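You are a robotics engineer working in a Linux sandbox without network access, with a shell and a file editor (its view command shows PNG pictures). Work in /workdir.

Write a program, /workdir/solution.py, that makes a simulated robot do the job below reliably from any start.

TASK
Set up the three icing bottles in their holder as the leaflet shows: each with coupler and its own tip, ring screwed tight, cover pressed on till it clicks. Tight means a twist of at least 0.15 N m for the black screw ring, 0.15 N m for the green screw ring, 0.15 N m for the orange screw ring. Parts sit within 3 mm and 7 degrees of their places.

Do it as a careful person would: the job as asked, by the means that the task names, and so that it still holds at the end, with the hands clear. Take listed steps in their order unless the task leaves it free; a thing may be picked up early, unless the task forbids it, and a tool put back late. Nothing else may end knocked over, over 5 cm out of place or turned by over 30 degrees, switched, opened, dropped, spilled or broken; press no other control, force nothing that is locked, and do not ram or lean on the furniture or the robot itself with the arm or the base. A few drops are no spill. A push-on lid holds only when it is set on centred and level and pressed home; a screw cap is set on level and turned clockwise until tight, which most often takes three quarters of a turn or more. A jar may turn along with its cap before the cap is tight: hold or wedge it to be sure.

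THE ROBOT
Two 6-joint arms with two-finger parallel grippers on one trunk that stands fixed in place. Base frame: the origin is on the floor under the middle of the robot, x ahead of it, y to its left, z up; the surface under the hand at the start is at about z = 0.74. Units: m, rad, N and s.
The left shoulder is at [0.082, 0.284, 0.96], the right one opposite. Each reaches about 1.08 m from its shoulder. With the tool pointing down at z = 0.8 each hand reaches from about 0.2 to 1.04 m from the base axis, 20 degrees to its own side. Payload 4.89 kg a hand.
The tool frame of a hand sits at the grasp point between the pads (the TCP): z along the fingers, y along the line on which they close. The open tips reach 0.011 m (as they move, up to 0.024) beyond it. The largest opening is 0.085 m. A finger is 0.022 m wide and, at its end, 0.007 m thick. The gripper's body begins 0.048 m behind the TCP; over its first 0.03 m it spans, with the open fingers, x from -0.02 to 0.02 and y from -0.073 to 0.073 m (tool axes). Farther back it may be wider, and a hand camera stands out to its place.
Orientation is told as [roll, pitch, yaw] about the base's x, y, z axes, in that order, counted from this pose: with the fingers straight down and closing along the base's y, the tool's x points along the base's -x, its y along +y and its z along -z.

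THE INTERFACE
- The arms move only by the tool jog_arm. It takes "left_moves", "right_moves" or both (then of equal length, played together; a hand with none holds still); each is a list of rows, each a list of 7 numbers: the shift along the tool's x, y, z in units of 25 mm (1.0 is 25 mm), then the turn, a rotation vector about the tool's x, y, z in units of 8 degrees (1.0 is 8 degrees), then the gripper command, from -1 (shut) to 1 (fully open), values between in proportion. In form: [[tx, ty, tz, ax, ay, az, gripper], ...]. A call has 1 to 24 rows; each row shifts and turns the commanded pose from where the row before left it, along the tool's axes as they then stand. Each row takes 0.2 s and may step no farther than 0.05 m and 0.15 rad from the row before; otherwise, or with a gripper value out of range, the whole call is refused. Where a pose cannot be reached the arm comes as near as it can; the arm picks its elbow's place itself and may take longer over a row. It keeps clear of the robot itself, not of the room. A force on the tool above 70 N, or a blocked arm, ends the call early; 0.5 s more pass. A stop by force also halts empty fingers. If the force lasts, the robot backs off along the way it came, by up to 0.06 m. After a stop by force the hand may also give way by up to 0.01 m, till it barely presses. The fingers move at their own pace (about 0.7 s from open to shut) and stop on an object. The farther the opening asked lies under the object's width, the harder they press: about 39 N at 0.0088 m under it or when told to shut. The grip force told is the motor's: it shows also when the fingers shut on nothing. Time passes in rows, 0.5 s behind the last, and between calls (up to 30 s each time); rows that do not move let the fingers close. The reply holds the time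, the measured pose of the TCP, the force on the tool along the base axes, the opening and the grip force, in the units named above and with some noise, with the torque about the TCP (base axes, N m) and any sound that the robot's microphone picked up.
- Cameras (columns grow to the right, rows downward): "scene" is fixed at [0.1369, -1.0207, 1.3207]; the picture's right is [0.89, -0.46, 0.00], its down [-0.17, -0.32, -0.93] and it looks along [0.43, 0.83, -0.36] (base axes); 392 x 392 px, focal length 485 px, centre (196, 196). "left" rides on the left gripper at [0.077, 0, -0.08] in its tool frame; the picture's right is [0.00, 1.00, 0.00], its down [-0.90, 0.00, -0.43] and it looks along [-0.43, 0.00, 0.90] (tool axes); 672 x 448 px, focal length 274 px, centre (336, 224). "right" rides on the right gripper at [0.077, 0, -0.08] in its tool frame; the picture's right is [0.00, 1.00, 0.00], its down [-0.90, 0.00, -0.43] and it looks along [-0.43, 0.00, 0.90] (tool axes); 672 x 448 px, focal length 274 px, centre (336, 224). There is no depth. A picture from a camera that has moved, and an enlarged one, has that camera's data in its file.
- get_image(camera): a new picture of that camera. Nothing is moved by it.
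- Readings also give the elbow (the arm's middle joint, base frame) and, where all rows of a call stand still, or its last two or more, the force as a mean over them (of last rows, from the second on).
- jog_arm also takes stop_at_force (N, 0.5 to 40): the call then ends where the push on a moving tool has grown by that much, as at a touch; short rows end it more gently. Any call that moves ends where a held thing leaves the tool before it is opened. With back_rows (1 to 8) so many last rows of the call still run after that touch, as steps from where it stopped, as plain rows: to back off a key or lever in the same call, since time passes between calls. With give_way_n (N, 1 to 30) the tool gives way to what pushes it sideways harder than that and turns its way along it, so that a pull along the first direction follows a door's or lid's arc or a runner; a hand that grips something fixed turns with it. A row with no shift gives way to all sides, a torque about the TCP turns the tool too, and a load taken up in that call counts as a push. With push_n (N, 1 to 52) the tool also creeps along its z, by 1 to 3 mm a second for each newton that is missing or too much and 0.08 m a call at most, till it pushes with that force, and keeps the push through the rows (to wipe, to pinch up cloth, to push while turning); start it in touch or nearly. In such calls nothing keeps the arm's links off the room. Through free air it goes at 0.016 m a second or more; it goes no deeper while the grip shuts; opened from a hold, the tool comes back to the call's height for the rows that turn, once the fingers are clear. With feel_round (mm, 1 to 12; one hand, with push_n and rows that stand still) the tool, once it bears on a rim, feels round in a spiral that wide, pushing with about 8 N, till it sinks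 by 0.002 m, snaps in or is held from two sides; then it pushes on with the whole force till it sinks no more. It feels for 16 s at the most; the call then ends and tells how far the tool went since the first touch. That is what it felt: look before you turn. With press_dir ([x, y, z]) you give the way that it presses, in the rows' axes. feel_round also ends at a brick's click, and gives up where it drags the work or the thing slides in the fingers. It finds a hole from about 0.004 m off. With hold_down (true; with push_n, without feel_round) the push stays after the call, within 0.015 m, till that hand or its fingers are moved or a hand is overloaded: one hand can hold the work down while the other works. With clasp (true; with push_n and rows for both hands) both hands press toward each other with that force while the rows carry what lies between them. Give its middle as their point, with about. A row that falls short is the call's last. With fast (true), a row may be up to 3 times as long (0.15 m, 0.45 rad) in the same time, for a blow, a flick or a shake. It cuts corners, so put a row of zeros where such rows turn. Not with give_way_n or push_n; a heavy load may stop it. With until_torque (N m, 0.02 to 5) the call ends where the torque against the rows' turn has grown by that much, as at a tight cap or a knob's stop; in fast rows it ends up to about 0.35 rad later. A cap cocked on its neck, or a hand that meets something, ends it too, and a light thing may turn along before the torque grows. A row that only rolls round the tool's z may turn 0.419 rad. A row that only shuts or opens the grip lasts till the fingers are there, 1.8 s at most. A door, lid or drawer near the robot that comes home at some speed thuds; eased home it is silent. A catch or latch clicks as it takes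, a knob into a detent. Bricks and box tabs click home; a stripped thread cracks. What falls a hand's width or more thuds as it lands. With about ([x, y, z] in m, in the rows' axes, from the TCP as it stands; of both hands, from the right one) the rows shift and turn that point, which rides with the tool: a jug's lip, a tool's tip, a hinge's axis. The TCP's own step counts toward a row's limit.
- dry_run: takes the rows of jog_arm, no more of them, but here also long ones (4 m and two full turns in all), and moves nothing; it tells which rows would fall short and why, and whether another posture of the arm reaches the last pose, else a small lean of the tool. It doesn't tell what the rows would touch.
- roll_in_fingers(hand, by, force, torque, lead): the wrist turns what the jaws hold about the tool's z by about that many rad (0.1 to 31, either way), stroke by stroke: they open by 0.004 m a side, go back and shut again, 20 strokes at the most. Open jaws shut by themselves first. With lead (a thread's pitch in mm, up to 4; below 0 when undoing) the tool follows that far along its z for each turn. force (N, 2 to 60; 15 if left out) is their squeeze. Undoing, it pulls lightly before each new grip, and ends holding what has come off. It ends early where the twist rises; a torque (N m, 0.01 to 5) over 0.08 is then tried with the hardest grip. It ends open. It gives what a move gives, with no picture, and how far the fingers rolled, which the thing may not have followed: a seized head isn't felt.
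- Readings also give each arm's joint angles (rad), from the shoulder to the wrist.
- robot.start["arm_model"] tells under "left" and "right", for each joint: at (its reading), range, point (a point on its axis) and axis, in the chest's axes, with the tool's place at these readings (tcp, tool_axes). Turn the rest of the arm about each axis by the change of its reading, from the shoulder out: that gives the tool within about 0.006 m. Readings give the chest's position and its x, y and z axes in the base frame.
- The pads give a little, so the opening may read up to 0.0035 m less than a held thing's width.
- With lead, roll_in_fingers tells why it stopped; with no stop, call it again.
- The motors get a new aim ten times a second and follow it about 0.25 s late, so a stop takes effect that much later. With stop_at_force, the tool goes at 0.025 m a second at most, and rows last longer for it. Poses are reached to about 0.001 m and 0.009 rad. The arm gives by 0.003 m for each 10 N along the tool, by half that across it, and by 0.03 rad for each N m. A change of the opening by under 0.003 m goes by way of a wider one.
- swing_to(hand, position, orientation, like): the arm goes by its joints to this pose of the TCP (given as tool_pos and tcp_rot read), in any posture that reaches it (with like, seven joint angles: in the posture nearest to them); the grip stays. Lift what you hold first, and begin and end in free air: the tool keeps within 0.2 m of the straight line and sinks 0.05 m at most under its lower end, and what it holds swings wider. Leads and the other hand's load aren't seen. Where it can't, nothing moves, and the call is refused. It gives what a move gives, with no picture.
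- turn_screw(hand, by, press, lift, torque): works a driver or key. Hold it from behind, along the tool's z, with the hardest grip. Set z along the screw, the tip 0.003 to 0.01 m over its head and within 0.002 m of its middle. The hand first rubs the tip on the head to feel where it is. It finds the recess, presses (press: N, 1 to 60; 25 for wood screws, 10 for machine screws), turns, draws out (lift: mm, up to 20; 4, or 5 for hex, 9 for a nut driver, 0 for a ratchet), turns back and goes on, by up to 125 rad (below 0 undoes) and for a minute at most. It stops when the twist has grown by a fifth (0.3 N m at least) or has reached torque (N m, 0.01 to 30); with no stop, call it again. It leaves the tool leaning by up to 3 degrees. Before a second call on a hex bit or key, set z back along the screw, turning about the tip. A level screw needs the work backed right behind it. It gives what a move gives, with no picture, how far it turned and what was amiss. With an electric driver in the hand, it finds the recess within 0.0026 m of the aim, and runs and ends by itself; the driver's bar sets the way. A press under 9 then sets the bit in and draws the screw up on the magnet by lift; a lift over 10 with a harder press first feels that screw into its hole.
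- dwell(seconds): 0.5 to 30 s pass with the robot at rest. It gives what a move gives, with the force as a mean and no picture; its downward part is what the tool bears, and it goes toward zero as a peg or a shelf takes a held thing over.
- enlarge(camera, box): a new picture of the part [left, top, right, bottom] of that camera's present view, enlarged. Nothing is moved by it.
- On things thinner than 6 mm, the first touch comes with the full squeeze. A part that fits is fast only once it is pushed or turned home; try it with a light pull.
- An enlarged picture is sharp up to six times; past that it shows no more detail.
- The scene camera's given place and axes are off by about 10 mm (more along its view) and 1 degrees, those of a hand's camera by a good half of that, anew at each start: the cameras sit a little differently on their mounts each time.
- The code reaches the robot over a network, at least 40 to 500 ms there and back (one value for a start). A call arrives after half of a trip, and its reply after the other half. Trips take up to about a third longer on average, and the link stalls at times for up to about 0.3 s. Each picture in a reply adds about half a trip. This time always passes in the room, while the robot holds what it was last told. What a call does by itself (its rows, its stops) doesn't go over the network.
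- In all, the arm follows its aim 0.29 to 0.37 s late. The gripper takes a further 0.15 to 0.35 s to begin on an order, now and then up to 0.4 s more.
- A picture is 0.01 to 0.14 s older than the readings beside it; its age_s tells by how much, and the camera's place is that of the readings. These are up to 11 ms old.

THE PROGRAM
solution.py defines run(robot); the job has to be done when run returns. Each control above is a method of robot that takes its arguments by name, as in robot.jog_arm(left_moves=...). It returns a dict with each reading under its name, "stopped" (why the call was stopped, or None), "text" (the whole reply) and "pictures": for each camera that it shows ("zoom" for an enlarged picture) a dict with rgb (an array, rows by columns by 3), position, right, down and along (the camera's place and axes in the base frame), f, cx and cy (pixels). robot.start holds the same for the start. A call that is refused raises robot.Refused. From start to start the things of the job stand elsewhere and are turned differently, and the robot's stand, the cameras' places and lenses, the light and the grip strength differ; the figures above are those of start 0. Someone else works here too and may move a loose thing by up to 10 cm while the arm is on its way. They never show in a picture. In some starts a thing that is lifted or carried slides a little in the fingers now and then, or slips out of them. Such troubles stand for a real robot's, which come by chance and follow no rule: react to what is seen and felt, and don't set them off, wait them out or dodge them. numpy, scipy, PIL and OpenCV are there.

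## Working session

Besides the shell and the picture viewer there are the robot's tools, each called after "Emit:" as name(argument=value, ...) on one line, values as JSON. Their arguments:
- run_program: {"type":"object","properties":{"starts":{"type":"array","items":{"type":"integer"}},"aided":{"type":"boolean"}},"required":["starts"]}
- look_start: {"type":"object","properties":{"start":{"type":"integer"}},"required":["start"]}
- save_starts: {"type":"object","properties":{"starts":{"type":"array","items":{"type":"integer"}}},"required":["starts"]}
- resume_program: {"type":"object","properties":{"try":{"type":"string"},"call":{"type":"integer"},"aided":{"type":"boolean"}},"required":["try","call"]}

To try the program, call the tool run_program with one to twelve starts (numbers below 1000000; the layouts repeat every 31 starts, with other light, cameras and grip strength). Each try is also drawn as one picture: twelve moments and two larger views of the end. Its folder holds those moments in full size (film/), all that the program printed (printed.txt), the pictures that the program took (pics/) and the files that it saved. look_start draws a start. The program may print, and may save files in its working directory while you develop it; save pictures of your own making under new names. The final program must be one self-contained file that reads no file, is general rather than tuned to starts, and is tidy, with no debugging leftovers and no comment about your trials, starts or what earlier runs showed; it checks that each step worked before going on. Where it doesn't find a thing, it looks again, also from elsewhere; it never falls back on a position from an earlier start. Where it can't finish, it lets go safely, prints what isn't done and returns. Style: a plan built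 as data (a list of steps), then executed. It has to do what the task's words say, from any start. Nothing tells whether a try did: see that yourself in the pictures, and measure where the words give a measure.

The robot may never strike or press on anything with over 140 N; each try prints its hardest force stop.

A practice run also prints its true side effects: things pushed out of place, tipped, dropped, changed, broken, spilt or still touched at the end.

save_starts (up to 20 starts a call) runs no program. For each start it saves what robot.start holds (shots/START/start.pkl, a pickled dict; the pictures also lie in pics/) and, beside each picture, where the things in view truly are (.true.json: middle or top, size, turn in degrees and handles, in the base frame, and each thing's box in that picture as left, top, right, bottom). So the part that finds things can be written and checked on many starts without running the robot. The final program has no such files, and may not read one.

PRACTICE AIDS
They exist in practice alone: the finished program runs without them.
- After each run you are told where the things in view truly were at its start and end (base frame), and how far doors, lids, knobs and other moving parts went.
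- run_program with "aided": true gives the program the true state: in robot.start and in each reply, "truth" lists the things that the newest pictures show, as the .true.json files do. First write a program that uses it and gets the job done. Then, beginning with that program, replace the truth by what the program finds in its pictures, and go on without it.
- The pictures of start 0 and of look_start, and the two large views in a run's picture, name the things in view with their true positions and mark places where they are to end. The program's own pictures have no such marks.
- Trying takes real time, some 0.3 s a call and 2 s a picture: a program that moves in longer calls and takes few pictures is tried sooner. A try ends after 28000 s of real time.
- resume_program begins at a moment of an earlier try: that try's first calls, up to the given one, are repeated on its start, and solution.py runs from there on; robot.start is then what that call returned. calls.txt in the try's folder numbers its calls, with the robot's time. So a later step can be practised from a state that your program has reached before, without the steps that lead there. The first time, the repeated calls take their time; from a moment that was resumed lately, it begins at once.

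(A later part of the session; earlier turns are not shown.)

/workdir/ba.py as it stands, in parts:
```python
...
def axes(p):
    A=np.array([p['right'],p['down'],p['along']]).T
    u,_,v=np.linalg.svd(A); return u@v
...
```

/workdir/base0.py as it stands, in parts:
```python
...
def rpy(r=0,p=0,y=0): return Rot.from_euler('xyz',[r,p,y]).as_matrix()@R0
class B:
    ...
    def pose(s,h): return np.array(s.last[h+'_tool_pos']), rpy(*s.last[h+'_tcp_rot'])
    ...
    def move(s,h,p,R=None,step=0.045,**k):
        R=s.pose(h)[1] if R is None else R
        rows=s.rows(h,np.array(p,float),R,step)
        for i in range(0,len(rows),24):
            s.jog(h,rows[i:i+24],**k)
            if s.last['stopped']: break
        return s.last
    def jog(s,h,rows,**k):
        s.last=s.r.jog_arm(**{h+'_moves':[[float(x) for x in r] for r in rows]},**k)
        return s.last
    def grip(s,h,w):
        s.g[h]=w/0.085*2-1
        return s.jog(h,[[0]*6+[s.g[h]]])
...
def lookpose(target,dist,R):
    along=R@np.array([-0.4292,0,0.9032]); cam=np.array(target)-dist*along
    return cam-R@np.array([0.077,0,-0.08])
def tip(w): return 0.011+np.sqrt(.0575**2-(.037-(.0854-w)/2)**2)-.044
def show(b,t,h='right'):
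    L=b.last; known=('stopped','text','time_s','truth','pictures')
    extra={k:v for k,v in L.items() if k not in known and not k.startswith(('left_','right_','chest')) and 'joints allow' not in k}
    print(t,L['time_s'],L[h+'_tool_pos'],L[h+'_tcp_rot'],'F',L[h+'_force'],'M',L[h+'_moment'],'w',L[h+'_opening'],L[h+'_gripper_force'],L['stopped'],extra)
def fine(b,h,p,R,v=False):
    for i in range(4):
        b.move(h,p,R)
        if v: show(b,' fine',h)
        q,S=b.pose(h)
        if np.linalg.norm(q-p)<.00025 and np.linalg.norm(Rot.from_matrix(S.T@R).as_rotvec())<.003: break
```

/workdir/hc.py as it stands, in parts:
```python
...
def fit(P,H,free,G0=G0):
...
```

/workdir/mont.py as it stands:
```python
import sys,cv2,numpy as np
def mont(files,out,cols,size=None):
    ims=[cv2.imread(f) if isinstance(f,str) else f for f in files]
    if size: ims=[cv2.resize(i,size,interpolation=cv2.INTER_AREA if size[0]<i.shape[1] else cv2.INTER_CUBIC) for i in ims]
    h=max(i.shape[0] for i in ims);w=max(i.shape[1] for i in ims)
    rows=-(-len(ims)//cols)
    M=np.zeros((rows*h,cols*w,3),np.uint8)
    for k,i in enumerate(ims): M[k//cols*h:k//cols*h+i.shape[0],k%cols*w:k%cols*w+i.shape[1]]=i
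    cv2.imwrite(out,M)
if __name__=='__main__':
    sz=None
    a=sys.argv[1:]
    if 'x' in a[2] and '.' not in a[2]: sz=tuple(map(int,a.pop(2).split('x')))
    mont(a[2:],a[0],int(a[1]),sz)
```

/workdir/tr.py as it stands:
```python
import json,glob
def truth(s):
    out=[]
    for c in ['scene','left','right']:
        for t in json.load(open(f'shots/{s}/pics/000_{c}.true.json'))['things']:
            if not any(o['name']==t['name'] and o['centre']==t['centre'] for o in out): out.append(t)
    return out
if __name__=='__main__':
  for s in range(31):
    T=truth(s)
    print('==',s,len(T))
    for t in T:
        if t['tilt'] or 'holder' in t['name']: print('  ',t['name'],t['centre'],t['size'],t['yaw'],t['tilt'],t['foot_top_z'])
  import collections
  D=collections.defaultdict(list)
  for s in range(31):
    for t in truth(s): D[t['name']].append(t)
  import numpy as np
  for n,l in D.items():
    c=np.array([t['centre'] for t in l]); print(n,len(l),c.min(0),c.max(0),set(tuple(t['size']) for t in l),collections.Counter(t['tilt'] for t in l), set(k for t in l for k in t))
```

View /workdir/v/a.png

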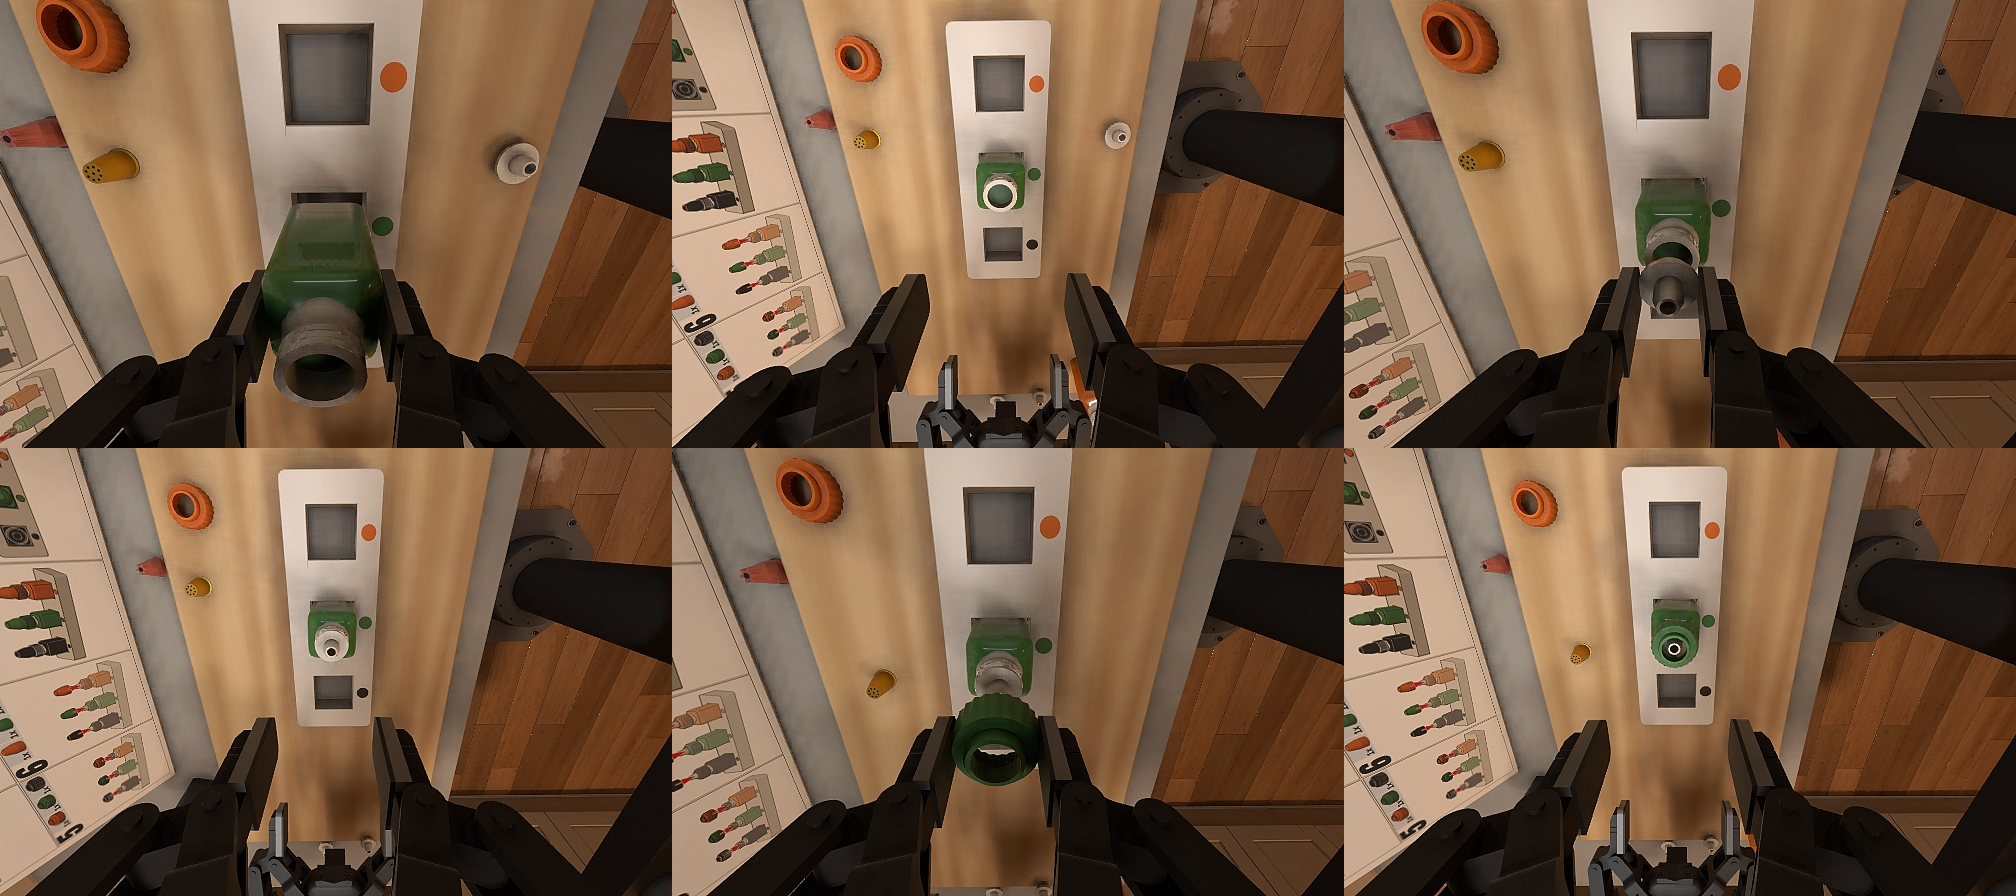

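```bash
cd /workdir; export OMP_NUM_THREADS=1 OPENBLAS_NUM_THREADS=1; cat > t.py <<'E'
import pickle,numpy as np
from ba import axes
from hc import fit,truth
from scipy.spatial.transform import Rotation as Rot
np.set_printoptions(precision=2,suppress=True,linewidth=200)
M=np.array([[0,1,0],[-.9032,0,-.4292],[-.4292,0,.9032]]).T
m=np.array([.0765,0,-.0798])
for s in (29,3,10):
  PP=pickle.load(open(f'runs/004_start{s}/P.pkl','rb'))
  for h in ('left','right'):
    P=[p for p in PP if p['hand']==h]
    D=np.array([np.r_[(p['position']-p['tool'][0]-p['tool'][1]@m),Rot.from_matrix(axes(p)@M.T@p['tool'][1].T).as_rotvec()]*1e3 for p in P])
    if s==29: print(D.T)
    else: print(D.mean(0),D.std(0))
    for p in P:
        p['position']=p['tool'][0]+p['tool'][1]@m; p['right'],p['down'],p['along']=(p['tool'][1]@M).T
    x,e=fit(P,truth(s)[0],list(range(6))+list(range(10,22))); print(s,h,x[:6]*1e3,x[10:13]*1e3,round(np.degrees(x[13]),2),x[14:21]*1e3,round(e,3))
for s in range(8):
  S=pickle.load(open(f'shots/{s}/start.pkl','rb'))
  print([ (S['pictures'][h]['position']-S[h+'_tool_pos']-np.diag([-1,1,-1])@m)*1e3 for h in ('left','right')],[ (np.array(S['arm_model'][h]['tcp'])+S['chest position']-S[h+'_tool_pos'])*1e3 for h in ('left','right')])
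E
python3 t.py
```

```text
[[ 0.6   0.5   0.39  0.43  1.02  0.88  0.92  0.3   0.73  0.85  0.46]
 [ 0.2   0.2  -0.   -0.12 -0.19 -0.73 -0.43  0.06  0.62  0.63 -0.12]
 [ 0.2   0.24  0.62  0.28  0.33  0.11  0.18  0.25  0.06  0.28  0.17]
 [ 0.55  0.34  0.17  0.69  2.26  2.75  2.1  -0.44 -1.12 -1.28 -0.16]
 [-0.98 -0.44 -0.22 -1.4  -0.06 -0.08  0.72 -0.56  0.48  0.19  0.01]
 [ 0.85  0.12  1.06  0.75  1.    0.06  0.37  0.69  0.48 -0.5   0.73]]
29 left [0.   4.88 0.71 1.65 1.86 5.8 ] [665.91 -61.91 783.49] -90.24 [ 83.86  22.95 -33.84   6.94 131.46  44.74  -0.01] 0.115
[[ 0.   -0.29  0.02  0.18  0.07  0.53  0.57  0.33  0.42  0.55  0.37]
 [ 0.1   0.29 -0.13  0.37 -0.29 -0.55 -0.15  0.29  0.63  0.39 -0.05]
 [-0.3  -0.02 -0.64 -0.02 -0.24 -0.19 -0.23 -0.23 -0.29 -0.45 -0.63]
 [ 0.93  1.36 -0.26  0.94  1.24  1.42  1.12  0.61 -1.79 -0.43  0.2 ]
 [-0.63 -0.55 -1.3  -0.16  0.47  1.07  1.41  0.35  1.3   0.87 -1.61]
 [ 0.53 -0.08  0.9   0.92  0.02 -0.39  0.99  0.47  1.13  1.56 -0.01]]
29 right [ 5.04 -1.94  3.46  0.19  0.49 11.74] [666.4  -62.   784.17] -90.59 [ 84.15  22.89 -33.94   6.89 132.05  45.05   0.05] 0.138
[ 0.54 -0.06  0.26 -0.49 -0.9   0.16] [0.24 0.29 0.2  1.14 0.72 0.43]
3 left [  2.47   1.87 -13.51   5.52  -3.45   4.83] [628.8  -75.08 783.74] -92.92 [ 84.06  23.   -33.87   6.91 131.76  44.82   0.03] 0.114
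[ 0.29 -0.06 -0.3  -0.13 -0.6   0.43] [0.2  0.3  0.21 1.12 0.59 0.54]
3 right [ 5.55  3.13  1.78  3.35 -9.49  1.52] [628.94 -74.91 783.92] -92.81 [ 84.22  23.05 -33.94   6.93 131.96  44.9    0.06] 0.114
[-0.24  0.83  0.24 -0.66  1.09 -0.63] [0.21 0.42 0.15 1.26 0.78 0.89]
10 left [-3.56 -5.26  0.06  2.84 -0.7  -1.71] [691.12  83.06 783.77] 97.64 [ 84.26  23.09 -34.27   6.95 132.02  44.86   0.01] 0.111
[-0.26  0.48 -0.33 -0.19  0.8  -0.76] [0.22 0.39 0.19 0.93 0.62 0.49]
10 right [-4.53  2.64  4.64 -8.84 -4.44 11.16] [691.1   83.03 783.46] 97.45 [ 84.23  22.93 -34.29   6.88 132.18  45.    -0.03] 0.106
[array([ 0.1, -0.6,  0.2]), array([ 0.2, -0.4, -0.6])] [array([ 0.3,  0. , -0.1]), array([ 0.1,  0. , -0.2])]
[array([0.8, 0.4, 0.3]), array([-0. ,  0.3, -0.5])] [array([0. , 0.1, 0. ]), array([-0.2, -0. ,  0. ])]
[array([-1.2,  0. ,  0.2]), array([-1.2,  0.2, -0.4])] [array([ 0.1, -0.2,  0. ]), array([-0.1,  0. , -0.1])]
[array([ 0.2, -0.4,  0.2]), array([ 0.2, -0.1, -0.5])] [array([ 0. , -0.2,  0. ]), array([ 0.1,  0. , -0.1])]
[array([ 0.3, -0.1,  0.2]), array([ 0.1, -0.3, -0.1])] [array([0., 0., 0.]), array([-0.1, -0.2,  0.1])]
[array([-0.9,  0.5,  0.2]), array([-0.8,  0.5, -0.3])] [array([ 0.1, -0.2, -0.1]), array([-0.1,  0. ,  0. ])]
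[array([-1.3, -0.8,  0.1]), array([-1. , -0.4, -0.5])] [array([ 0.1, -0. , -0.1]), array([0. , 0.1, 0.1])]
[array([ 1.1,  0.4, -1.7]), array([-0.3,  0. , -0.5])] [array([ 0.4, -0.2, -0. ]), array([ 0.1, -0.4,  0. ])]
```

```bash
cd /workdir; cat base0.py > solution.py; cat >> solution.py <<'E'
def run(robot):
    import sys; sys.stdout=open('o.txt','w',buffering=1)
    b=B(robot); P=[]
    T=robot.start['truth']; h='right'
    pk=np.array([.666,-.062])
    def snap(n,box=(266,157,406,250)):
        r=robot.enlarge(camera='left',box=list(box)); p=r['pictures']['zoom']; p['n']=n; p['tool']=b.pose(h); p['own']=b.pose('left'); P.append(p)
        r=robot.get_image(camera='right'); p=r['pictures']['right']; p['n']=n+'R'; p['tool']=b.pose(h);p['w']=b.last['right_opening']; P.append(p)
        print('  truth',n,[(t['name'][-7:],t['centre'],t['yaw'],t['tilt']) for t in r['truth'] if np.linalg.norm(t['centre'][:2]-pk)<.03])
        pickle.dump(P,open('P.pkl','wb'))
    def swing(p,yaw):
        t=time.time(); b.last=robot.swing_to(hand=h,position=[float(x) for x in p],orientation=[0,0,float(yaw)]); print('  swing err',np.round((b.pose(h)[0]-p)*1e3,1),b.last['right_tcp_rot'],round(yaw,3),b.last['time_s'],round(time.time()-t,1))
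    for i,w,tipz,seat,hov in ((4,.044,.048,.760,.028),(8,.027,.0075,.844,.012),(6,.018,.003,.8545,.017),(12,.037,.003,.852,.035),(13,.030,.003,.862,.025)):
      for k in range(2):
        t=T[i]; c=t['centre']; z0=t['foot_top_z'][0]
        yaw=np.radians((t['yaw']+45)%90-45) if i==4 else 0
        R=rpy(0,0,yaw)
        b.grip(h,w+.02)
        b.move(h,[c[0],c[1],.97],R); b.move(h,[c[0],c[1],z0+tipz+tip(w)+.04],R)
        swing([c[0],c[1],z0+tipz+tip(w)],yaw)
        T2=robot.get_image(camera='scene')['truth']; t2=[u for u in T2 if u['name']==t['name']][0]
        if i!=8 and t2['centre']!=c: print('moved',t,t2); T[i]=t2; b.move(h,[c[0],c[1],.97],R); continue
        break
      if 1:
        b.grip(h,w-.006); show(b,'grip '+t['name'])
        b.move(h,[c[0],c[1],.99],R)
        yaw=np.radians(89.6); R=rpy(0,0,yaw)
        b.move(h,[*pk,.99],R)
        if i==4:
            RL=rpy(0,-1.127,-np.pi/2); p=lookpose([*pk,.865],.25,RL)
            b.move('left',p+[0,0,.15],RL); fine(b,'left',p,RL)
        b.move(h,[*pk,seat+tipz+tip(w)+hov+.01],R)
        swing([*pk,seat+tipz+tip(w)+hov],yaw)
        snap('hover%d'%i)
        b.jog(h,[[0,0,0,0,0,0,b.g[h]]]*16,push_n=3); show(b,'down')
        snap('down%d'%i)
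        if i==12:
            for k in range(2):
                b.last=robot.roll_in_fingers(hand=h,by=20,force=20,torque=.25,lead=3); show(b,'roll')
                snap('rolled')
        if i==13:
            for f in (8,14,20,30):
                b.jog(h,[[0,0,0,0,0,0,b.g[h]]]*10,push_n=f); show(b,'push')
            snap('pushed')
        b.grip(h,w+.015)
        b.move(h,[*pk,.99],R)
        snap('done%d'%i)
    b.move('left',b.pose('left')[0]+[0,.2,.25]); b.move('left',b.pose('left')[0]+[0,0,.002])
    for yaw,w in ((np.pi/2,.085),(np.pi/2,.03),(0,.03)):
        b.grip(h,w); b.move(h,[*pk,1.0],rpy(0,0,yaw)); snap('hand',(156,104,516,344))
    b.grip(h,0); b.move(h,[.666,-.146,1.0],rpy(0,0,np.pi/2));b.move(h,[.666,-.146,.85]); b.move(h,[.666,-.146,.795],stop_at_force=10); show(b,'in')
    for k in range(5):
        b.move(h,b.pose(h)[0]+[-.005,0,0],stop_at_force=15); show(b,'drag')
    snap('drag')
E
```

```text
(no output)
```

Emit:
run_program(starts=[29], aided=true)

```text
start 29: the program ran to its end; ended at 265 s after 137 calls; force stops 0; side effects: icing is still touched; picture: runs/008_start29/film.png
truly, at the start (base frame, m): bottle holder middle [0.666, -0.062, 0.768], turned -90.0 degrees; black icing bottle middle [0.878, 0.223, 0.786], turned 78.0 degrees; tip coupler middle [0.611, 0.339, 0.763], turned -96.0 degrees; silver round tip middle [0.547, -0.298, 0.769], turned 123.0 degrees; green icing bottle middle [0.566, 0.097, 0.798], turned 62.0 degrees; tip coupler middle [0.686, 0.367, 0.751], turned -88.0 degrees; gold grass tip middle [0.809, -0.096, 0.765], turned -64.0 degrees; orange icing bottle middle [0.537, 0.268, 0.798], turned -68.0 degrees; tip coupler middle [0.542, -0.096, 0.763], turned -75.0 degrees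; pink star tip middle [0.856, -0.116, 0.757], turned 35.0 degrees; black screw ring middle [0.683, -0.238, 0.763], turned 168.0 degrees; black tip cover middle [0.801, -0.455, 0.757], turned 85.0 degrees; green screw ring middle [0.829, -0.306, 0.763], turned 74.0 degrees; green tip cover middle [0.711, -0.362, 0.769], turned -171.0 degrees; orange screw ring middle [0.8, -0.17, 0.763], turned 62.0 degrees; orange tip cover middle [0.621, -0.456, 0.757], turned -85.0 degrees
truly, at the end (base frame, m): bottle holder middle [0.658, -0.063, 0.768], turned -94.0 degrees; black icing bottle middle [0.878, 0.223, 0.786], turned 78.0 degrees; tip coupler middle [0.611, 0.339, 0.763], turned -96.0 degrees; silver round tip middle [0.547, -0.298, 0.769], turned 123.0 degrees; green icing bottle middle [0.658, -0.063, 0.806], turned 175.0 degrees; tip coupler middle [0.686, 0.367, 0.751], turned -88.0 degrees; gold grass tip middle [0.658, -0.062, 0.867], turned 17.0 degrees; orange icing bottle middle [0.537, 0.268, 0.798], turned -68.0 degrees; tip coupler middle [0.658, -0.062, 0.855], turned 10.0 degrees; pink star tip middle [0.856, -0.116, 0.757], turned 35.0 degrees; black screw ring middle [0.683, -0.238, 0.763], turned 168.0 degrees; green screw ring middle [0.658, -0.063, 0.853], turned -54.0 degrees; green tip cover middle [0.658, -0.063, 0.876], turned -80.0 degrees; orange screw ring middle [0.8, -0.17, 0.763], turned 62.0 degrees; orange tip cover middle [0.621, -0.456, 0.757], turned -85.0 degrees; icing board middle [0.68, -0.042, 0.746], turned -90.0 degrees
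```

```bash
cd /workdir; cat runs/008*/o.txt | grep -v "truth hover" | sed "s/(' holder', \[0.666, -0.062, 0.768\], -90.0, 0), //" | cut -c1-420; python3 -c "
import glob,cv2
from mont import mont
f=sorted(glob.glob('runs/008*/pics/*zoom.png'))
mont([cv2.imread(f[i])[::-1,::-1] for i in (8,13,17,18,19,20)],'v/a.png',3)"
```

```text
  swing err [0.4 0.5 0.3] [-0.001, -0.002, -0.485] -0.489 6.1 0.9
grip green icing bottle 8.5 [0.5662, 0.0976, 0.8224] [0.0, -0.002, -0.485] F [-0.4, 0.0, 0.0] M [0.02, 0.0, 0.01] w 0.0442 34.2 None {}
  swing err [0.1 0.  0.2] [-0.002, 0.003, 1.562] 1.564 24.4 1.0
down 28.8 [0.6666, -0.0617, 0.8384] [-0.002, 0.003, 1.562] F [0.2, 0.5, -1.5] M [-0.01, 0.0, -0.01] w 0.0442 33.8 None {}
  truth down4 [(' bottle', [0.666, -0.062, 0.814], 180.0, 0)]
  truth done4 [(' bottle', [0.667, -0.062, 0.806], 179.0, 0)]
  swing err [-0.2 -0.1  0.2] [0.0, 0.002, 0.001] 0 39.9 0.7
grip tip coupler 41.7 [0.5419, -0.0962, 0.7834] [0.0, 0.001, 0.001] F [-0.1, 0.2, -1.0] M [0.01, 0.02, 0.0] w 0.0263 29.1 None {}
  swing err [-0.1  0.1  0.1] [-0.005, -0.001, 1.567] 1.564 49.0 1.0
down 53.5 [0.6661, -0.0618, 0.8756] [-0.005, -0.001, 1.567] F [-0.5, -0.2, 3.4] M [-0.02, -0.01, -0.02] w 0.0263 29.4 None {}
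  truth down8 [(' bottle', [0.667, -0.062, 0.806], 179.0, 0), ('coupler', [0.666, -0.062, 0.856], 15.0, 0)]
  truth done8 [(' bottle', [0.666, -0.062, 0.806], 180.0, 0), ('coupler', [0.667, -0.062, 0.855], 16.0, 0)]
  swing err [0.4 0.3 0.1] [0.0, -0.002, -0.004] 0 64.4 0.8
grip gold grass tip 66.2 [0.8093, -0.0958, 0.7794] [0.0, -0.002, -0.004] F [0.4, -0.3, -0.1] M [-0.02, -0.01, -0.02] w 0.0173 24.5 None {}
  swing err [ 0.4  0.  -0. ] [0.0, -0.003, 1.564] 1.564 73.3 1.3
down 77.8 [0.6662, -0.0619, 0.8813] [-0.001, -0.005, 1.564] F [0.1, 0.5, 3.3] M [0.0, 0.04, 0.01] w 0.0173 25.1 None {}
  truth down6 [(' bottle', [0.666, -0.062, 0.806], 180.0, 0), ('ass tip', [0.666, -0.063, 0.867], 24.0, 0), ('coupler', [0.667, -0.062, 0.855], 16.0, 0)]
  truth done6 [(' bottle', [0.666, -0.062, 0.806], 180.0, 0), ('ass tip', [0.666, -0.063, 0.867], 24.0, 0), ('coupler', [0.667, -0.062, 0.855], 16.0, 0)]
  swing err [-0.1 -0.4  0.2] [-0.002, 0.0, 0.002] 0 89.3 0.6
grip green screw ring 91.5 [0.8288, -0.3064, 0.7783] [-0.002, -0.002, 0.002] F [-0.3, 0.3, 0.1] M [0.0, 0.01, 0.03] w 0.0358 27.0 None {}
  swing err [0.2 0.3 0.2] [-0.003, -0.002, 1.565] 1.564 98.7 1.1
down 103.2 [0.6657, -0.0619, 0.8929] [-0.003, -0.002, 1.565] F [-0.2, -0.1, -0.2] M [0.0, 0.0, -0.01] w 0.0358 27.0 None {}
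  truth down12 [(' bottle', [0.666, -0.062, 0.806], 180.0, 0), ('ass tip', [0.666, -0.063, 0.867], 24.0, 0), ('coupler', [0.667, -0.062, 0.855], 16.0, 0), ('ew ring', [0.666, -0.062, 0.878], 164.0, 0)]
roll 126.6 [0.6653, -0.0611, 0.8894] [0.003, -0.004, 0.866] F [0.8, -1.4, 0.9] M [-0.04, -0.01, 0.01] w 0.0236 35.1 the grip shut on nothing {'fingers rolled': 3.84, 'strokes': 2}
  truth rolled [(' bottle', [0.665, -0.061, 0.806], 180.0, 0), ('ass tip', [0.665, -0.061, 0.867], 23.0, 0), ('coupler', [0.666, -0.061, 0.855], 15.0, 0), ('ew ring', [0.665, -0.061, 0.86], -56.0, 0)]
roll 192.7 [0.6658, -0.0623, 0.8828] [0.0, 0.002, -2.274] F [-0.9, -0.4, 0.4] M [0.01, -0.01, -0.01] w 0.0363 0.1 None {'fingers rolled': 18.85, 'strokes': 7}
  truth rolled [(' bottle', [0.666, -0.062, 0.806], 177.0, 0), ('ass tip', [0.666, -0.062, 0.867], 19.0, 0), ('coupler', [0.666, -0.062, 0.855], 12.0, 0), ('ew ring', [0.666, -0.062, 0.853], -55.0, 0)]
  truth done12 [(' bottle', [0.666, -0.062, 0.806], 177.0, 0), ('ass tip', [0.666, -0.062, 0.867], 19.0, 0), ('coupler', [0.666, -0.062, 0.855], 12.0, 0), ('ew ring', [0.666, -0.062, 0.853], -55.0, 0)]
  swing err [-0.2  0.3 -0.3] [-0.002, 0.004, 0.0] 0 205.6 0.9
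grip green tip cover 208.0 [0.7107, -0.3616, 0.7785] [-0.002, 0.002, 0.0] F [0.8, -0.7, 0.3] M [-0.03, -0.03, 0.02] w 0.0304 34.1 None {}
  swing err [0.4 0.2 0.2] [-0.005, 0.0, 1.562] 1.564 215.2 1.1
down 219.6 [0.666, -0.062, 0.8937] [-0.005, 0.0, 1.562] F [0.2, 0.1, 0.0] M [0.01, 0.01, -0.02] w 0.0304 33.8 None {}
  truth down13 [(' bottle', [0.666, -0.062, 0.806], 177.0, 0), ('ass tip', [0.666, -0.062, 0.867], 19.0, 0), ('coupler', [0.666, -0.062, 0.855], 12.0, 0), ('ew ring', [0.666, -0.062, 0.853], -55.0, 0), ('p cover', [0.666, -0.062, 0.885], -81.0, 0)]
push 222.9 [0.6659, -0.0624, 0.8844] [-0.003, 0.0, 1.562] F [-1.2, 0.0, 7.9] M [-0.05, 0.16, 0.01] w 0.0304 33.8 None {'heard': 'snap'}
push 225.7 [0.666, -0.0623, 0.8843] [-0.005, 0.0, 1.562] F [-3.0, -1.5, 13.6] M [-0.1, 0.19, 0.0] w 0.0304 33.2 None {}
push 228.5 [0.6663, -0.0621, 0.884] [-0.009, -0.001, 1.562] F [-4.0, -2.6, 19.5] M [-0.02, 0.12, 0.02] w 0.0304 34.2 None {}
push 231.2 [0.6664, -0.0618, 0.8818] [-0.009, -0.001, 1.562] F [-4.6, -0.7, 30.1] M [0.05, 0.17, 0.04] w 0.0299 32.8 None {}
  truth pushed [(' bottle', [0.667, -0.062, 0.806], 178.0, 0), ('ass tip', [0.666, -0.061, 0.867], 20.0, 0), ('coupler', [0.666, -0.061, 0.855], 13.0, 0), ('ew ring', [0.667, -0.062, 0.853], -50.0, 0), ('p cover', [0.667, -0.061, 0.875], -76.0, 0)]
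  truth done13 [(' bottle', [0.666, -0.062, 0.806], 178.0, 0), ('ass tip', [0.666, -0.061, 0.867], 20.0, 0), ('coupler', [0.666, -0.061, 0.855], 13.0, 0), ('ew ring', [0.666, -0.062, 0.853], -50.0, 0), ('p cover', [0.666, -0.062, 0.876], -76.0, 0)]
  truth hand [(' bottle', [0.666, -0.062, 0.806], 178.0, 0), ('ass tip', [0.666, -0.061, 0.867], 20.0, 0), ('coupler', [0.666, -0.061, 0.855], 13.0, 0), ('ew ring', [0.666, -0.062, 0.853], -50.0, 0), ('p cover', [0.666, -0.062, 0.876], -76.0, 0)]
  truth hand [(' bottle', [0.666, -0.062, 0.806], 178.0, 0), ('ass tip', [0.666, -0.061, 0.867], 20.0, 0), ('coupler', [0.666, -0.061, 0.855], 13.0, 0), ('ew ring', [0.666, -0.062, 0.853], -50.0, 0), ('p cover', [0.666, -0.062, 0.876], -76.0, 0)]
  truth hand [(' bottle', [0.666, -0.062, 0.806], 178.0, 0), ('ass tip', [0.666, -0.061, 0.867], 20.0, 0), ('coupler', [0.666, -0.061, 0.855], 13.0, 0), ('ew ring', [0.666, -0.062, 0.853], -50.0, 0), ('p cover', [0.666, -0.062, 0.876], -76.0, 0)]
in 259.3 [0.6652, -0.1458, 0.7933] [0.002, -0.002, 1.569] F [-0.2, -0.6, 0.0] M [-0.01, -0.02, -0.01] w 0.0 28.8 None {}
drag 260.3 [0.6612, -0.1453, 0.7939] [0.002, -0.002, 1.569] F [-0.2, -0.2, -0.7] M [0.01, -0.01, -0.03] w 0.0 28.1 None {}
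drag 261.2 [0.6557, -0.1451, 0.7938] [0.0, -0.002, 1.567] F [3.2, 0.3, -0.7] M [0.05, -0.02, -0.04] w 0.0 27.9 None {}
drag 262.2 [0.6517, -0.1448, 0.7946] [0.002, 0.002, 1.568] F [4.3, 0.7, -1.0] M [0.02, -0.04, -0.04] w 0.0 28.2 None {}
drag 263.2 [0.6467, -0.1453, 0.7948] [0.003, 0.002, 1.568] F [2.9, 1.0, 0.2] M [0.06, -0.02, -0.06] w 0.0 28.1 None {}
drag 264.2 [0.6426, -0.145, 0.7952] [0.002, 0.002, 1.568] F [4.7, -0.8, 0.5] M [0.03, -0.08, -0.09] w 0.0 28.1 None {}
  truth drag [(' holder', [0.658, -0.063, 0.768], -94.0, 0), (' bottle', [0.658, -0.063, 0.806], 175.0, 0), ('ass tip', [0.658, -0.062, 0.867], 17.0, 0), ('coupler', [0.658, -0.062, 0.855], 10.0, 0), ('ew ring', [0.658, -0.063, 0.853], -54.0, 0), ('p cover', [0.658, -0.063, 0.876], -80.0, 0), ('g board', [0.68, -0.042, 0.746], -90.0, 0)]
```

View /workdir/v/a.png

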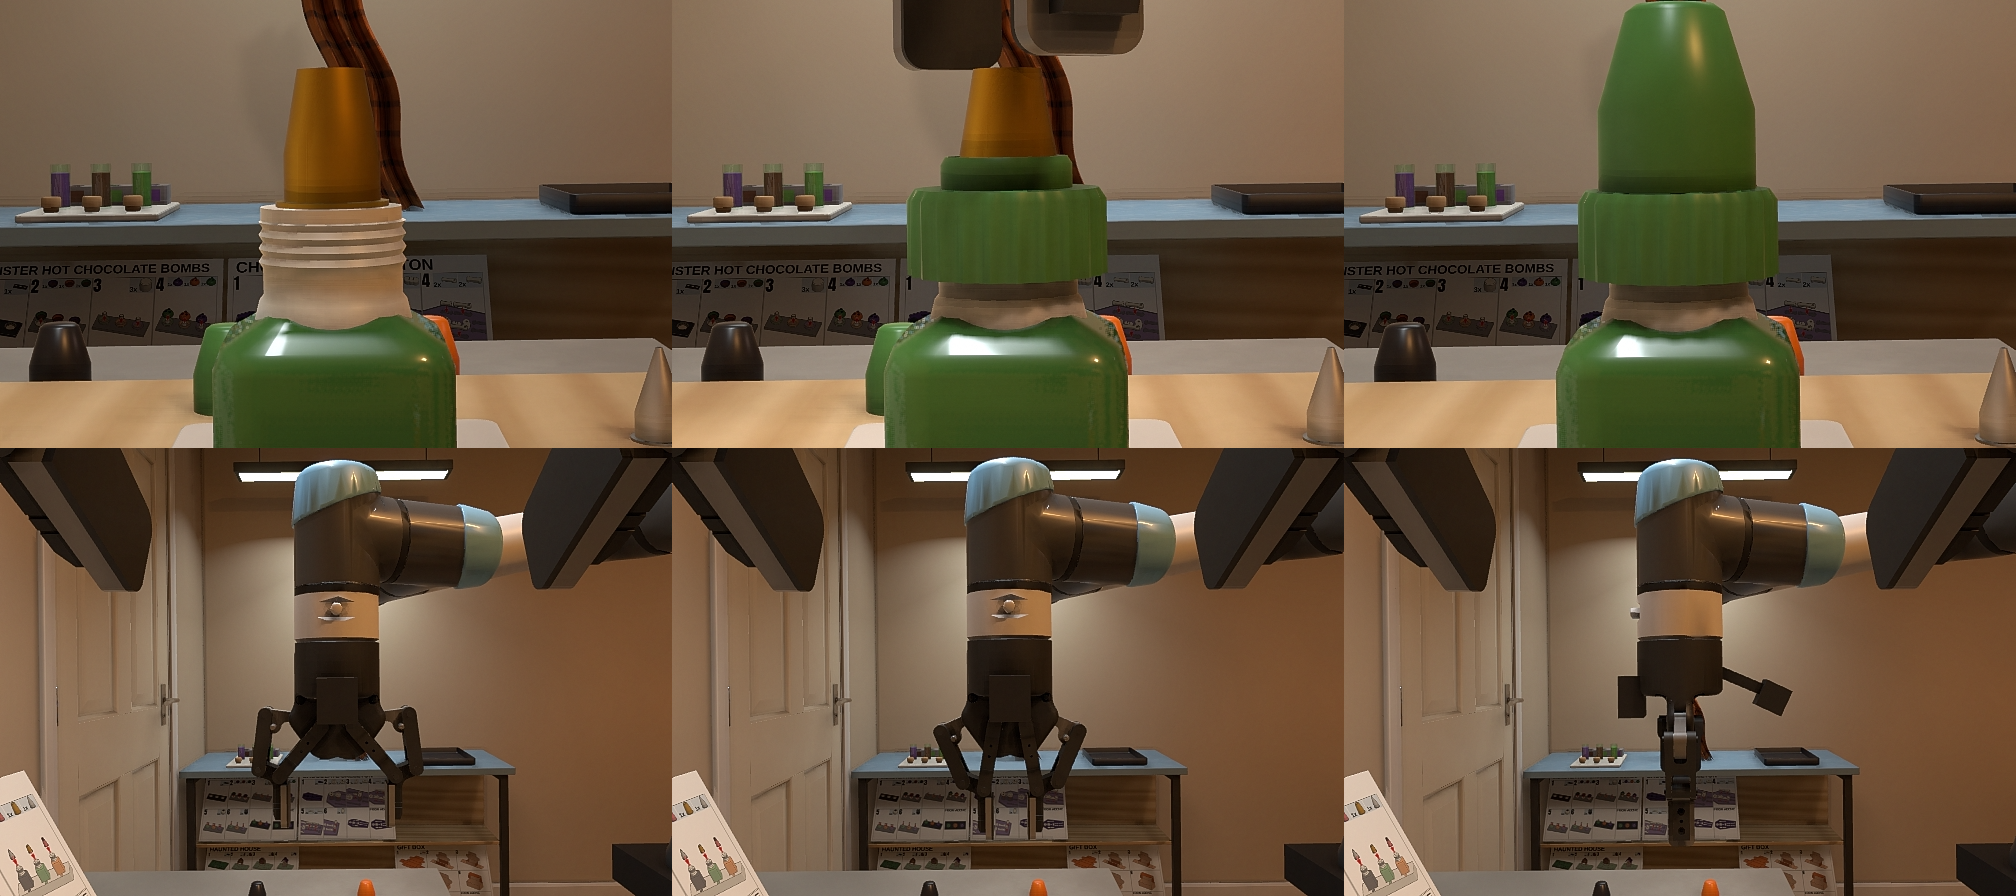

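```bash
cd /workdir; grep -n -B4 roll runs/008*/calls.txt | head -6; cat base0.py > solution.py; cat >> solution.py <<'E'
def run(robot):
    import sys; sys.stdout=open('o.txt','w',buffering=1)
    b=B(robot); h='right'; pk=np.array([.666,-.062]); b.g[h]=.031/.085*2-1
    def snap():
        r=robot.get_image(camera='right')
        print('  truth',[(t['name'][-7:],t['centre'],t['yaw'],t['tilt']) for t in r['truth'] if np.linalg.norm(t['centre'][:2]-pk)<.03 and t['name'][-4:] in ('lder','ring','ttle')])
    b.jog(h,[[0,0,0,0,0,0,b.g[h]]]*20,push_n=4); show(b,'down'); snap()
    for by in (12,20):
        t=time.time(); b.last=robot.roll_in_fingers(hand=h,by=by,force=20,torque=.22,lead=3); show(b,'roll'); print(time.time()-t); snap()
    print(b.last['text'][-400:])
    b.grip(h,0); b.last=robot.dwell(seconds=.5); show(b,'grip'); print(b.last['right_joint angles'])
    for k in range(8):
        b.jog(h,[[0,0,0,0,0,.15,-1]]*2,until_torque=.3); show(b,'turn'); snap()
E
```

```text
74-74 99.1 s get_image
75-75 103.2 s jog_arm
76-76 103.3 s enlarge
77-77 103.6 s get_image
78:78 126.6 s roll_in_fingers
79-79 126.8 s enlarge
```

Emit:
resume_program(try="008_start29", call=75, aided=true)

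```text
start 29: the program ran to its end; ended at 206 s after 24 calls; force stops 0; side effects: ic ring green is still touched; picture: runs/009_start29/film.png
truly, at the start (base frame, m): bottle holder middle [0.666, -0.062, 0.768], turned -90.0 degrees; black icing bottle middle [0.878, 0.223, 0.786], turned 78.0 degrees; tip coupler middle [0.611, 0.339, 0.763], turned -96.0 degrees; silver round tip middle [0.547, -0.298, 0.769], turned 123.0 degrees; green icing bottle middle [0.566, 0.097, 0.798], turned 62.0 degrees; tip coupler middle [0.686, 0.367, 0.751], turned -88.0 degrees; gold grass tip middle [0.809, -0.096, 0.765], turned -64.0 degrees; orange icing bottle middle [0.537, 0.268, 0.798], turned -68.0 degrees; tip coupler middle [0.542, -0.096, 0.763], turned -75.0 degrees; pink star tip middle [0.856, -0.116, 0.757], turned 35.0 degrees; black screw ring middle [0.683, -0.238, 0.763], turned 168.0 degrees; black tip cover middle [0.801, -0.455, 0.757], turned 85.0 degrees; green screw ring middle [0.829, -0.306, 0.763], turned 74.0 degrees; green tip cover middle [0.711, -0.362, 0.769], turned -171.0 degrees; orange screw ring middle [0.8, -0.17, 0.763], turned 62.0 degrees; orange tip cover middle [0.621, -0.456, 0.757], turned -85.0 degrees
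truly, at the end (base frame, m): bottle holder middle [0.666, -0.062, 0.768], turned -90.0 degrees; black icing bottle middle [0.878, 0.223, 0.786], turned 78.0 degrees; tip coupler middle [0.611, 0.339, 0.763], turned -96.0 degrees; silver round tip middle [0.547, -0.298, 0.769], turned 123.0 degrees; green icing bottle middle [0.666, -0.062, 0.806], turned 177.0 degrees; tip coupler middle [0.686, 0.367, 0.751], turned -88.0 degrees; gold grass tip middle [0.666, -0.062, 0.867], turned 20.0 degrees; orange icing bottle middle [0.537, 0.268, 0.798], turned -68.0 degrees; tip coupler middle [0.666, -0.062, 0.855], turned 13.0 degrees; pink star tip middle [0.856, -0.116, 0.757], turned 35.0 degrees; black screw ring middle [0.683, -0.238, 0.763], turned 168.0 degrees; black tip cover middle [0.801, -0.455, 0.757], turned 85.0 degrees; green screw ring middle [0.666, -0.062, 0.853], turned 140.0 degrees; green tip cover middle [0.711, -0.362, 0.769], turned -171.0 degrees; orange screw ring middle [0.8, -0.17, 0.763], turned 62.0 degrees; orange tip cover middle [0.621, -0.456, 0.757], turned -85.0 degrees
```

```bash
cd /workdir; cat runs/009*/o.txt
```

```text
down 107.9 [0.6663, -0.0622, 0.8757] [-0.002, -0.003, 1.566] F [-0.4, -0.6, 3.2] M [0.06, 0.08, 0.03] w 0.036 27.3 None {}
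  truth [(' holder', [0.666, -0.062, 0.768], -90.0, 0), (' bottle', [0.666, -0.062, 0.806], 180.0, 0), ('ew ring', [0.666, -0.062, 0.86], 164.0, 0)]
roll 152.4 [0.6661, -0.0619, 0.8717] [0.007, -0.016, -1.005] F [0.5, -0.3, 0.3] M [-0.01, -0.02, 0.0] w 0.0544 0.0 None {'fingers rolled': 12.008, 'strokes': 5}
47.83685851097107
  truth [(' holder', [0.666, -0.062, 0.768], -90.0, 0), (' bottle', [0.666, -0.062, 0.806], 177.0, 0), ('ew ring', [0.666, -0.062, 0.856], -163.0, 0)]
roll 191.3 [0.6646, -0.0606, 0.8686] [0.0, -0.014, -0.937] F [-0.1, 0.0, -0.2] M [0.02, 0.04, -0.01] w 0.0544 0.2 the twist at the wrist rose to the torque asked for {'fingers rolled': 6.562, 'strokes': 4}
39.7331120967865
  truth [(' holder', [0.666, -0.062, 0.768], -90.0, 0), (' bottle', [0.666, -0.062, 0.806], 179.0, 0), ('ew ring', [0.666, -0.062, 0.853], 143.0, 0)]
0.05, -0.12, 0.0]
right_moment: [0.02, 0.04, -0.01]
right_opening: 0.0544
right_gripper_force: 0.2
right_joint angles: [0.349, 0.627, 0.0, 1.461, 2.093, 1.585, 1.286]
right_elbow: [0.2932, -0.326, 1.3039]
chest position: [-0.0, -0.0001, 0.96]
chest axes: [[1.0, 0.0, 0.0], [0.0, 1.0, 0.0], [0.0, 0.0, 1.0]]
fingers rolled: 6.562
strokes: 4
stopped: the twist at the wrist rose to the torque asked for
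grip 194.8 [0.6647, -0.0606, 0.8687] [0.0, -0.014, -0.937] F [-1.2, -0.5, 0.2] M [-0.01, 0.0, 0.02] w 0.0364 35.2 None {}
[0.349, 0.627, 0.0, 1.461, 2.093, 1.585, 1.286]
turn 195.9 [0.6648, -0.0604, 0.8688] [0.002, -0.014, -0.979] F [1.0, 1.0, 0.0] M [0.0, -0.04, 0.04] w 0.0364 34.9 None {}
  truth [(' holder', [0.666, -0.062, 0.768], -90.0, 0), (' bottle', [0.666, -0.062, 0.806], 177.0, 0), ('ew ring', [0.666, -0.062, 0.853], 141.0, 0)]
turn 197.3 [0.6648, -0.0603, 0.8687] [0.002, -0.014, -0.986] F [0.3, -0.8, -0.5] M [0.01, -0.01, 0.01] w 0.0364 34.4 stopped in row 2 (right hand): the torque grew by the amount asked; the commanded pose is now the measured one {'stopped in row 2 (right hand)': 'the torque grew by the amount asked; the commanded pose is now the measured one'}
  truth [(' holder', [0.666, -0.062, 0.768], -90.0, 0), (' bottle', [0.666, -0.062, 0.806], 177.0, 0), ('ew ring', [0.666, -0.062, 0.853], 140.0, 0)]
turn 198.7 [0.6649, -0.0602, 0.8687] [0.0, -0.014, -0.993] F [-0.5, -0.5, -0.4] M [0.04, 0.0, -0.04] w 0.0364 34.5 stopped in row 2 (right hand): the torque grew by the amount asked; the commanded pose is now the measured one {'stopped in row 2 (right hand)': 'the torque grew by the amount asked; the commanded pose is now the measured one'}
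  truth [(' holder', [0.666, -0.062, 0.768], -90.0, 0), (' bottle', [0.666, -0.062, 0.806], 177.0, 0), ('ew ring', [0.666, -0.062, 0.853], 140.0, 0)]
turn 200.1 [0.6649, -0.0602, 0.8687] [0.0, -0.014, -0.996] F [-0.8, 0.6, 0.5] M [0.02, 0.03, 0.0] w 0.0364 34.6 stopped in row 2 (right hand): the torque grew by the amount asked; the commanded pose is now the measured one {'stopped in row 2 (right hand)': 'the torque grew by the amount asked; the commanded pose is now the measured one'}
  truth [(' holder', [0.666, -0.062, 0.768], -90.0, 0), (' bottle', [0.666, -0.062, 0.806], 177.0, 0), ('ew ring', [0.666, -0.062, 0.853], 140.0, 0)]
turn 201.4 [0.6648, -0.0601, 0.8687] [0.0, -0.014, -1.0] F [-0.1, 0.0, 1.5] M [-0.03, -0.04, -0.01] w 0.0364 34.4 stopped in row 2 (right hand): the torque grew by the amount asked; the commanded pose is now the measured one {'stopped in row 2 (right hand)': 'the torque grew by the amount asked; the commanded pose is now the measured one'}
  truth [(' holder', [0.666, -0.062, 0.768], -90.0, 0), (' bottle', [0.666, -0.062, 0.806], 177.0, 0), ('ew ring', [0.666, -0.062, 0.853], 140.0, 0)]
turn 202.8 [0.6648, -0.0601, 0.8687] [0.0, -0.014, -1.003] F [-0.5, 0.0, 0.1] M [0.0, 0.01, 0.0] w 0.0364 35.1 stopped in row 2 (right hand): the torque grew by the amount asked; the commanded pose is now the measured one {'stopped in row 2 (right hand)': 'the torque grew by the amount asked; the commanded pose is now the measured one'}
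  truth [(' holder', [0.666, -0.062, 0.768], -90.0, 0), (' bottle', [0.666, -0.062, 0.806], 177.0, 0), ('ew ring', [0.666, -0.062, 0.853], 140.0, 0)]
turn 204.1 [0.6648, -0.0601, 0.8687] [0.0, -0.014, -1.007] F [0.2, -0.4, 0.3] M [-0.01, 0.0, -0.02] w 0.0364 35.4 stopped in row 2 (right hand): the torque grew by the amount asked; the commanded pose is now the measured one {'stopped in row 2 (right hand)': 'the torque grew by the amount asked; the commanded pose is now the measured one'}
  truth [(' holder', [0.666, -0.062, 0.768], -90.0, 0), (' bottle', [0.666, -0.062, 0.806], 177.0, 0), ('ew ring', [0.666, -0.062, 0.853], 140.0, 0)]
turn 205.5 [0.6648, -0.06, 0.869] [0.0, -0.014, -1.012] F [-0.3, -0.3, 0.3] M [-0.01, 0.01, -0.02] w 0.0364 34.6 stopped in row 2 (right hand): the torque grew by the amount asked; the commanded pose is now the measured one {'stopped in row 2 (right hand)': 'the torque grew by the amount asked; the commanded pose is now the measured one'}
  truth [(' holder', [0.666, -0.062, 0.768], -90.0, 0), (' bottle', [0.666, -0.062, 0.806], 177.0, 0), ('ew ring', [0.666, -0.062, 0.853], 140.0, 0)]
```

```bash
cd /workdir; ls -ld --time-style=full-iso runs/*/calls.txt runs/*/solution.py runs/*/P.pkl base0.py ba.py hc.py geo.py t.py| awk '{print $7,$9}' | sort
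```

```text
00:00:00.000000000 runs/003_start0/calls.txt
00:00:00.000000000 runs/004_start10/calls.txt
00:00:00.000000000 runs/004_start29/calls.txt
00:00:00.000000000 runs/004_start3/calls.txt
00:00:00.000000000 runs/005_start3/calls.txt
00:00:00.000000000 runs/006_start29/calls.txt
00:00:00.000000000 runs/007_start29/calls.txt
00:00:00.000000000 runs/008_start29/calls.txt
00:00:00.000000000 runs/009_start29/calls.txt
13:25:23.109174842 runs/003_start0/solution.py
13:26:43.797626655 runs/004_start3/solution.py
13:26:43.853045100 runs/004_start10/solution.py
13:26:46.248340653 runs/004_start29/solution.py
13:27:35.426874039 runs/004_start29/P.pkl
13:27:36.970873970 runs/004_start10/P.pkl
13:27:37.342873953 runs/004_start3/P.pkl
13:27:56.462873094 ba.py
13:31:45.882862791 hc.py
13:32:38.487582062 runs/005_start3/solution.py
13:33:39.314857697 runs/005_start3/P.pkl
13:34:18.998855915 base0.py
13:34:45.250012419 runs/006_start29/solution.py
13:37:54.170846252 runs/006_start29/P.pkl
13:38:49.568832283 runs/007_start29/solution.py
13:40:38.222838885 geo.py
13:41:14.502837255 t.py
13:42:53.645416416 runs/008_start29/solution.py
13:47:44.818819727 runs/008_start29/P.pkl
13:48:57.318816471 runs/009_start29/solution.py
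```

```bash
cd /workdir; df -h . | tail -1; cat > t.py <<'E'
import pickle,numpy as np,cv2
from ba import axes
from mont import mont
out=[]
for s in (0,1,2,3,6,9,16,22,25):
    S=pickle.load(open(f'shots/{s}/start.pkl','rb'))
    y,x=np.meshgrid(np.arange(.8,-.8,-.0025),np.arange(1.3,.25,-.0025)); X=np.dstack([x,y,0*x+.752])
    ims=[]
    for h in ('left','right'):
        p=S['pictures'][h]; q=(X-p['position'])@axes(p); uv=(q[...,:2]/q[...,2:]*p['f']+[335.5,223.5]).astype(np.float32)
        ims.append(cv2.remap(np.ascontiguousarray(p['rgb'][...,::-1]),uv[...,0],uv[...,1],1))
    im=np.maximum(*ims); im[::40,::4]=255; im[::4,::40]=255; out.append(im)
mont(out,'v/a.png',3)
E
python3 t.py
```

```text
/dev/vda        252G  1.7G   80G   3% /
```

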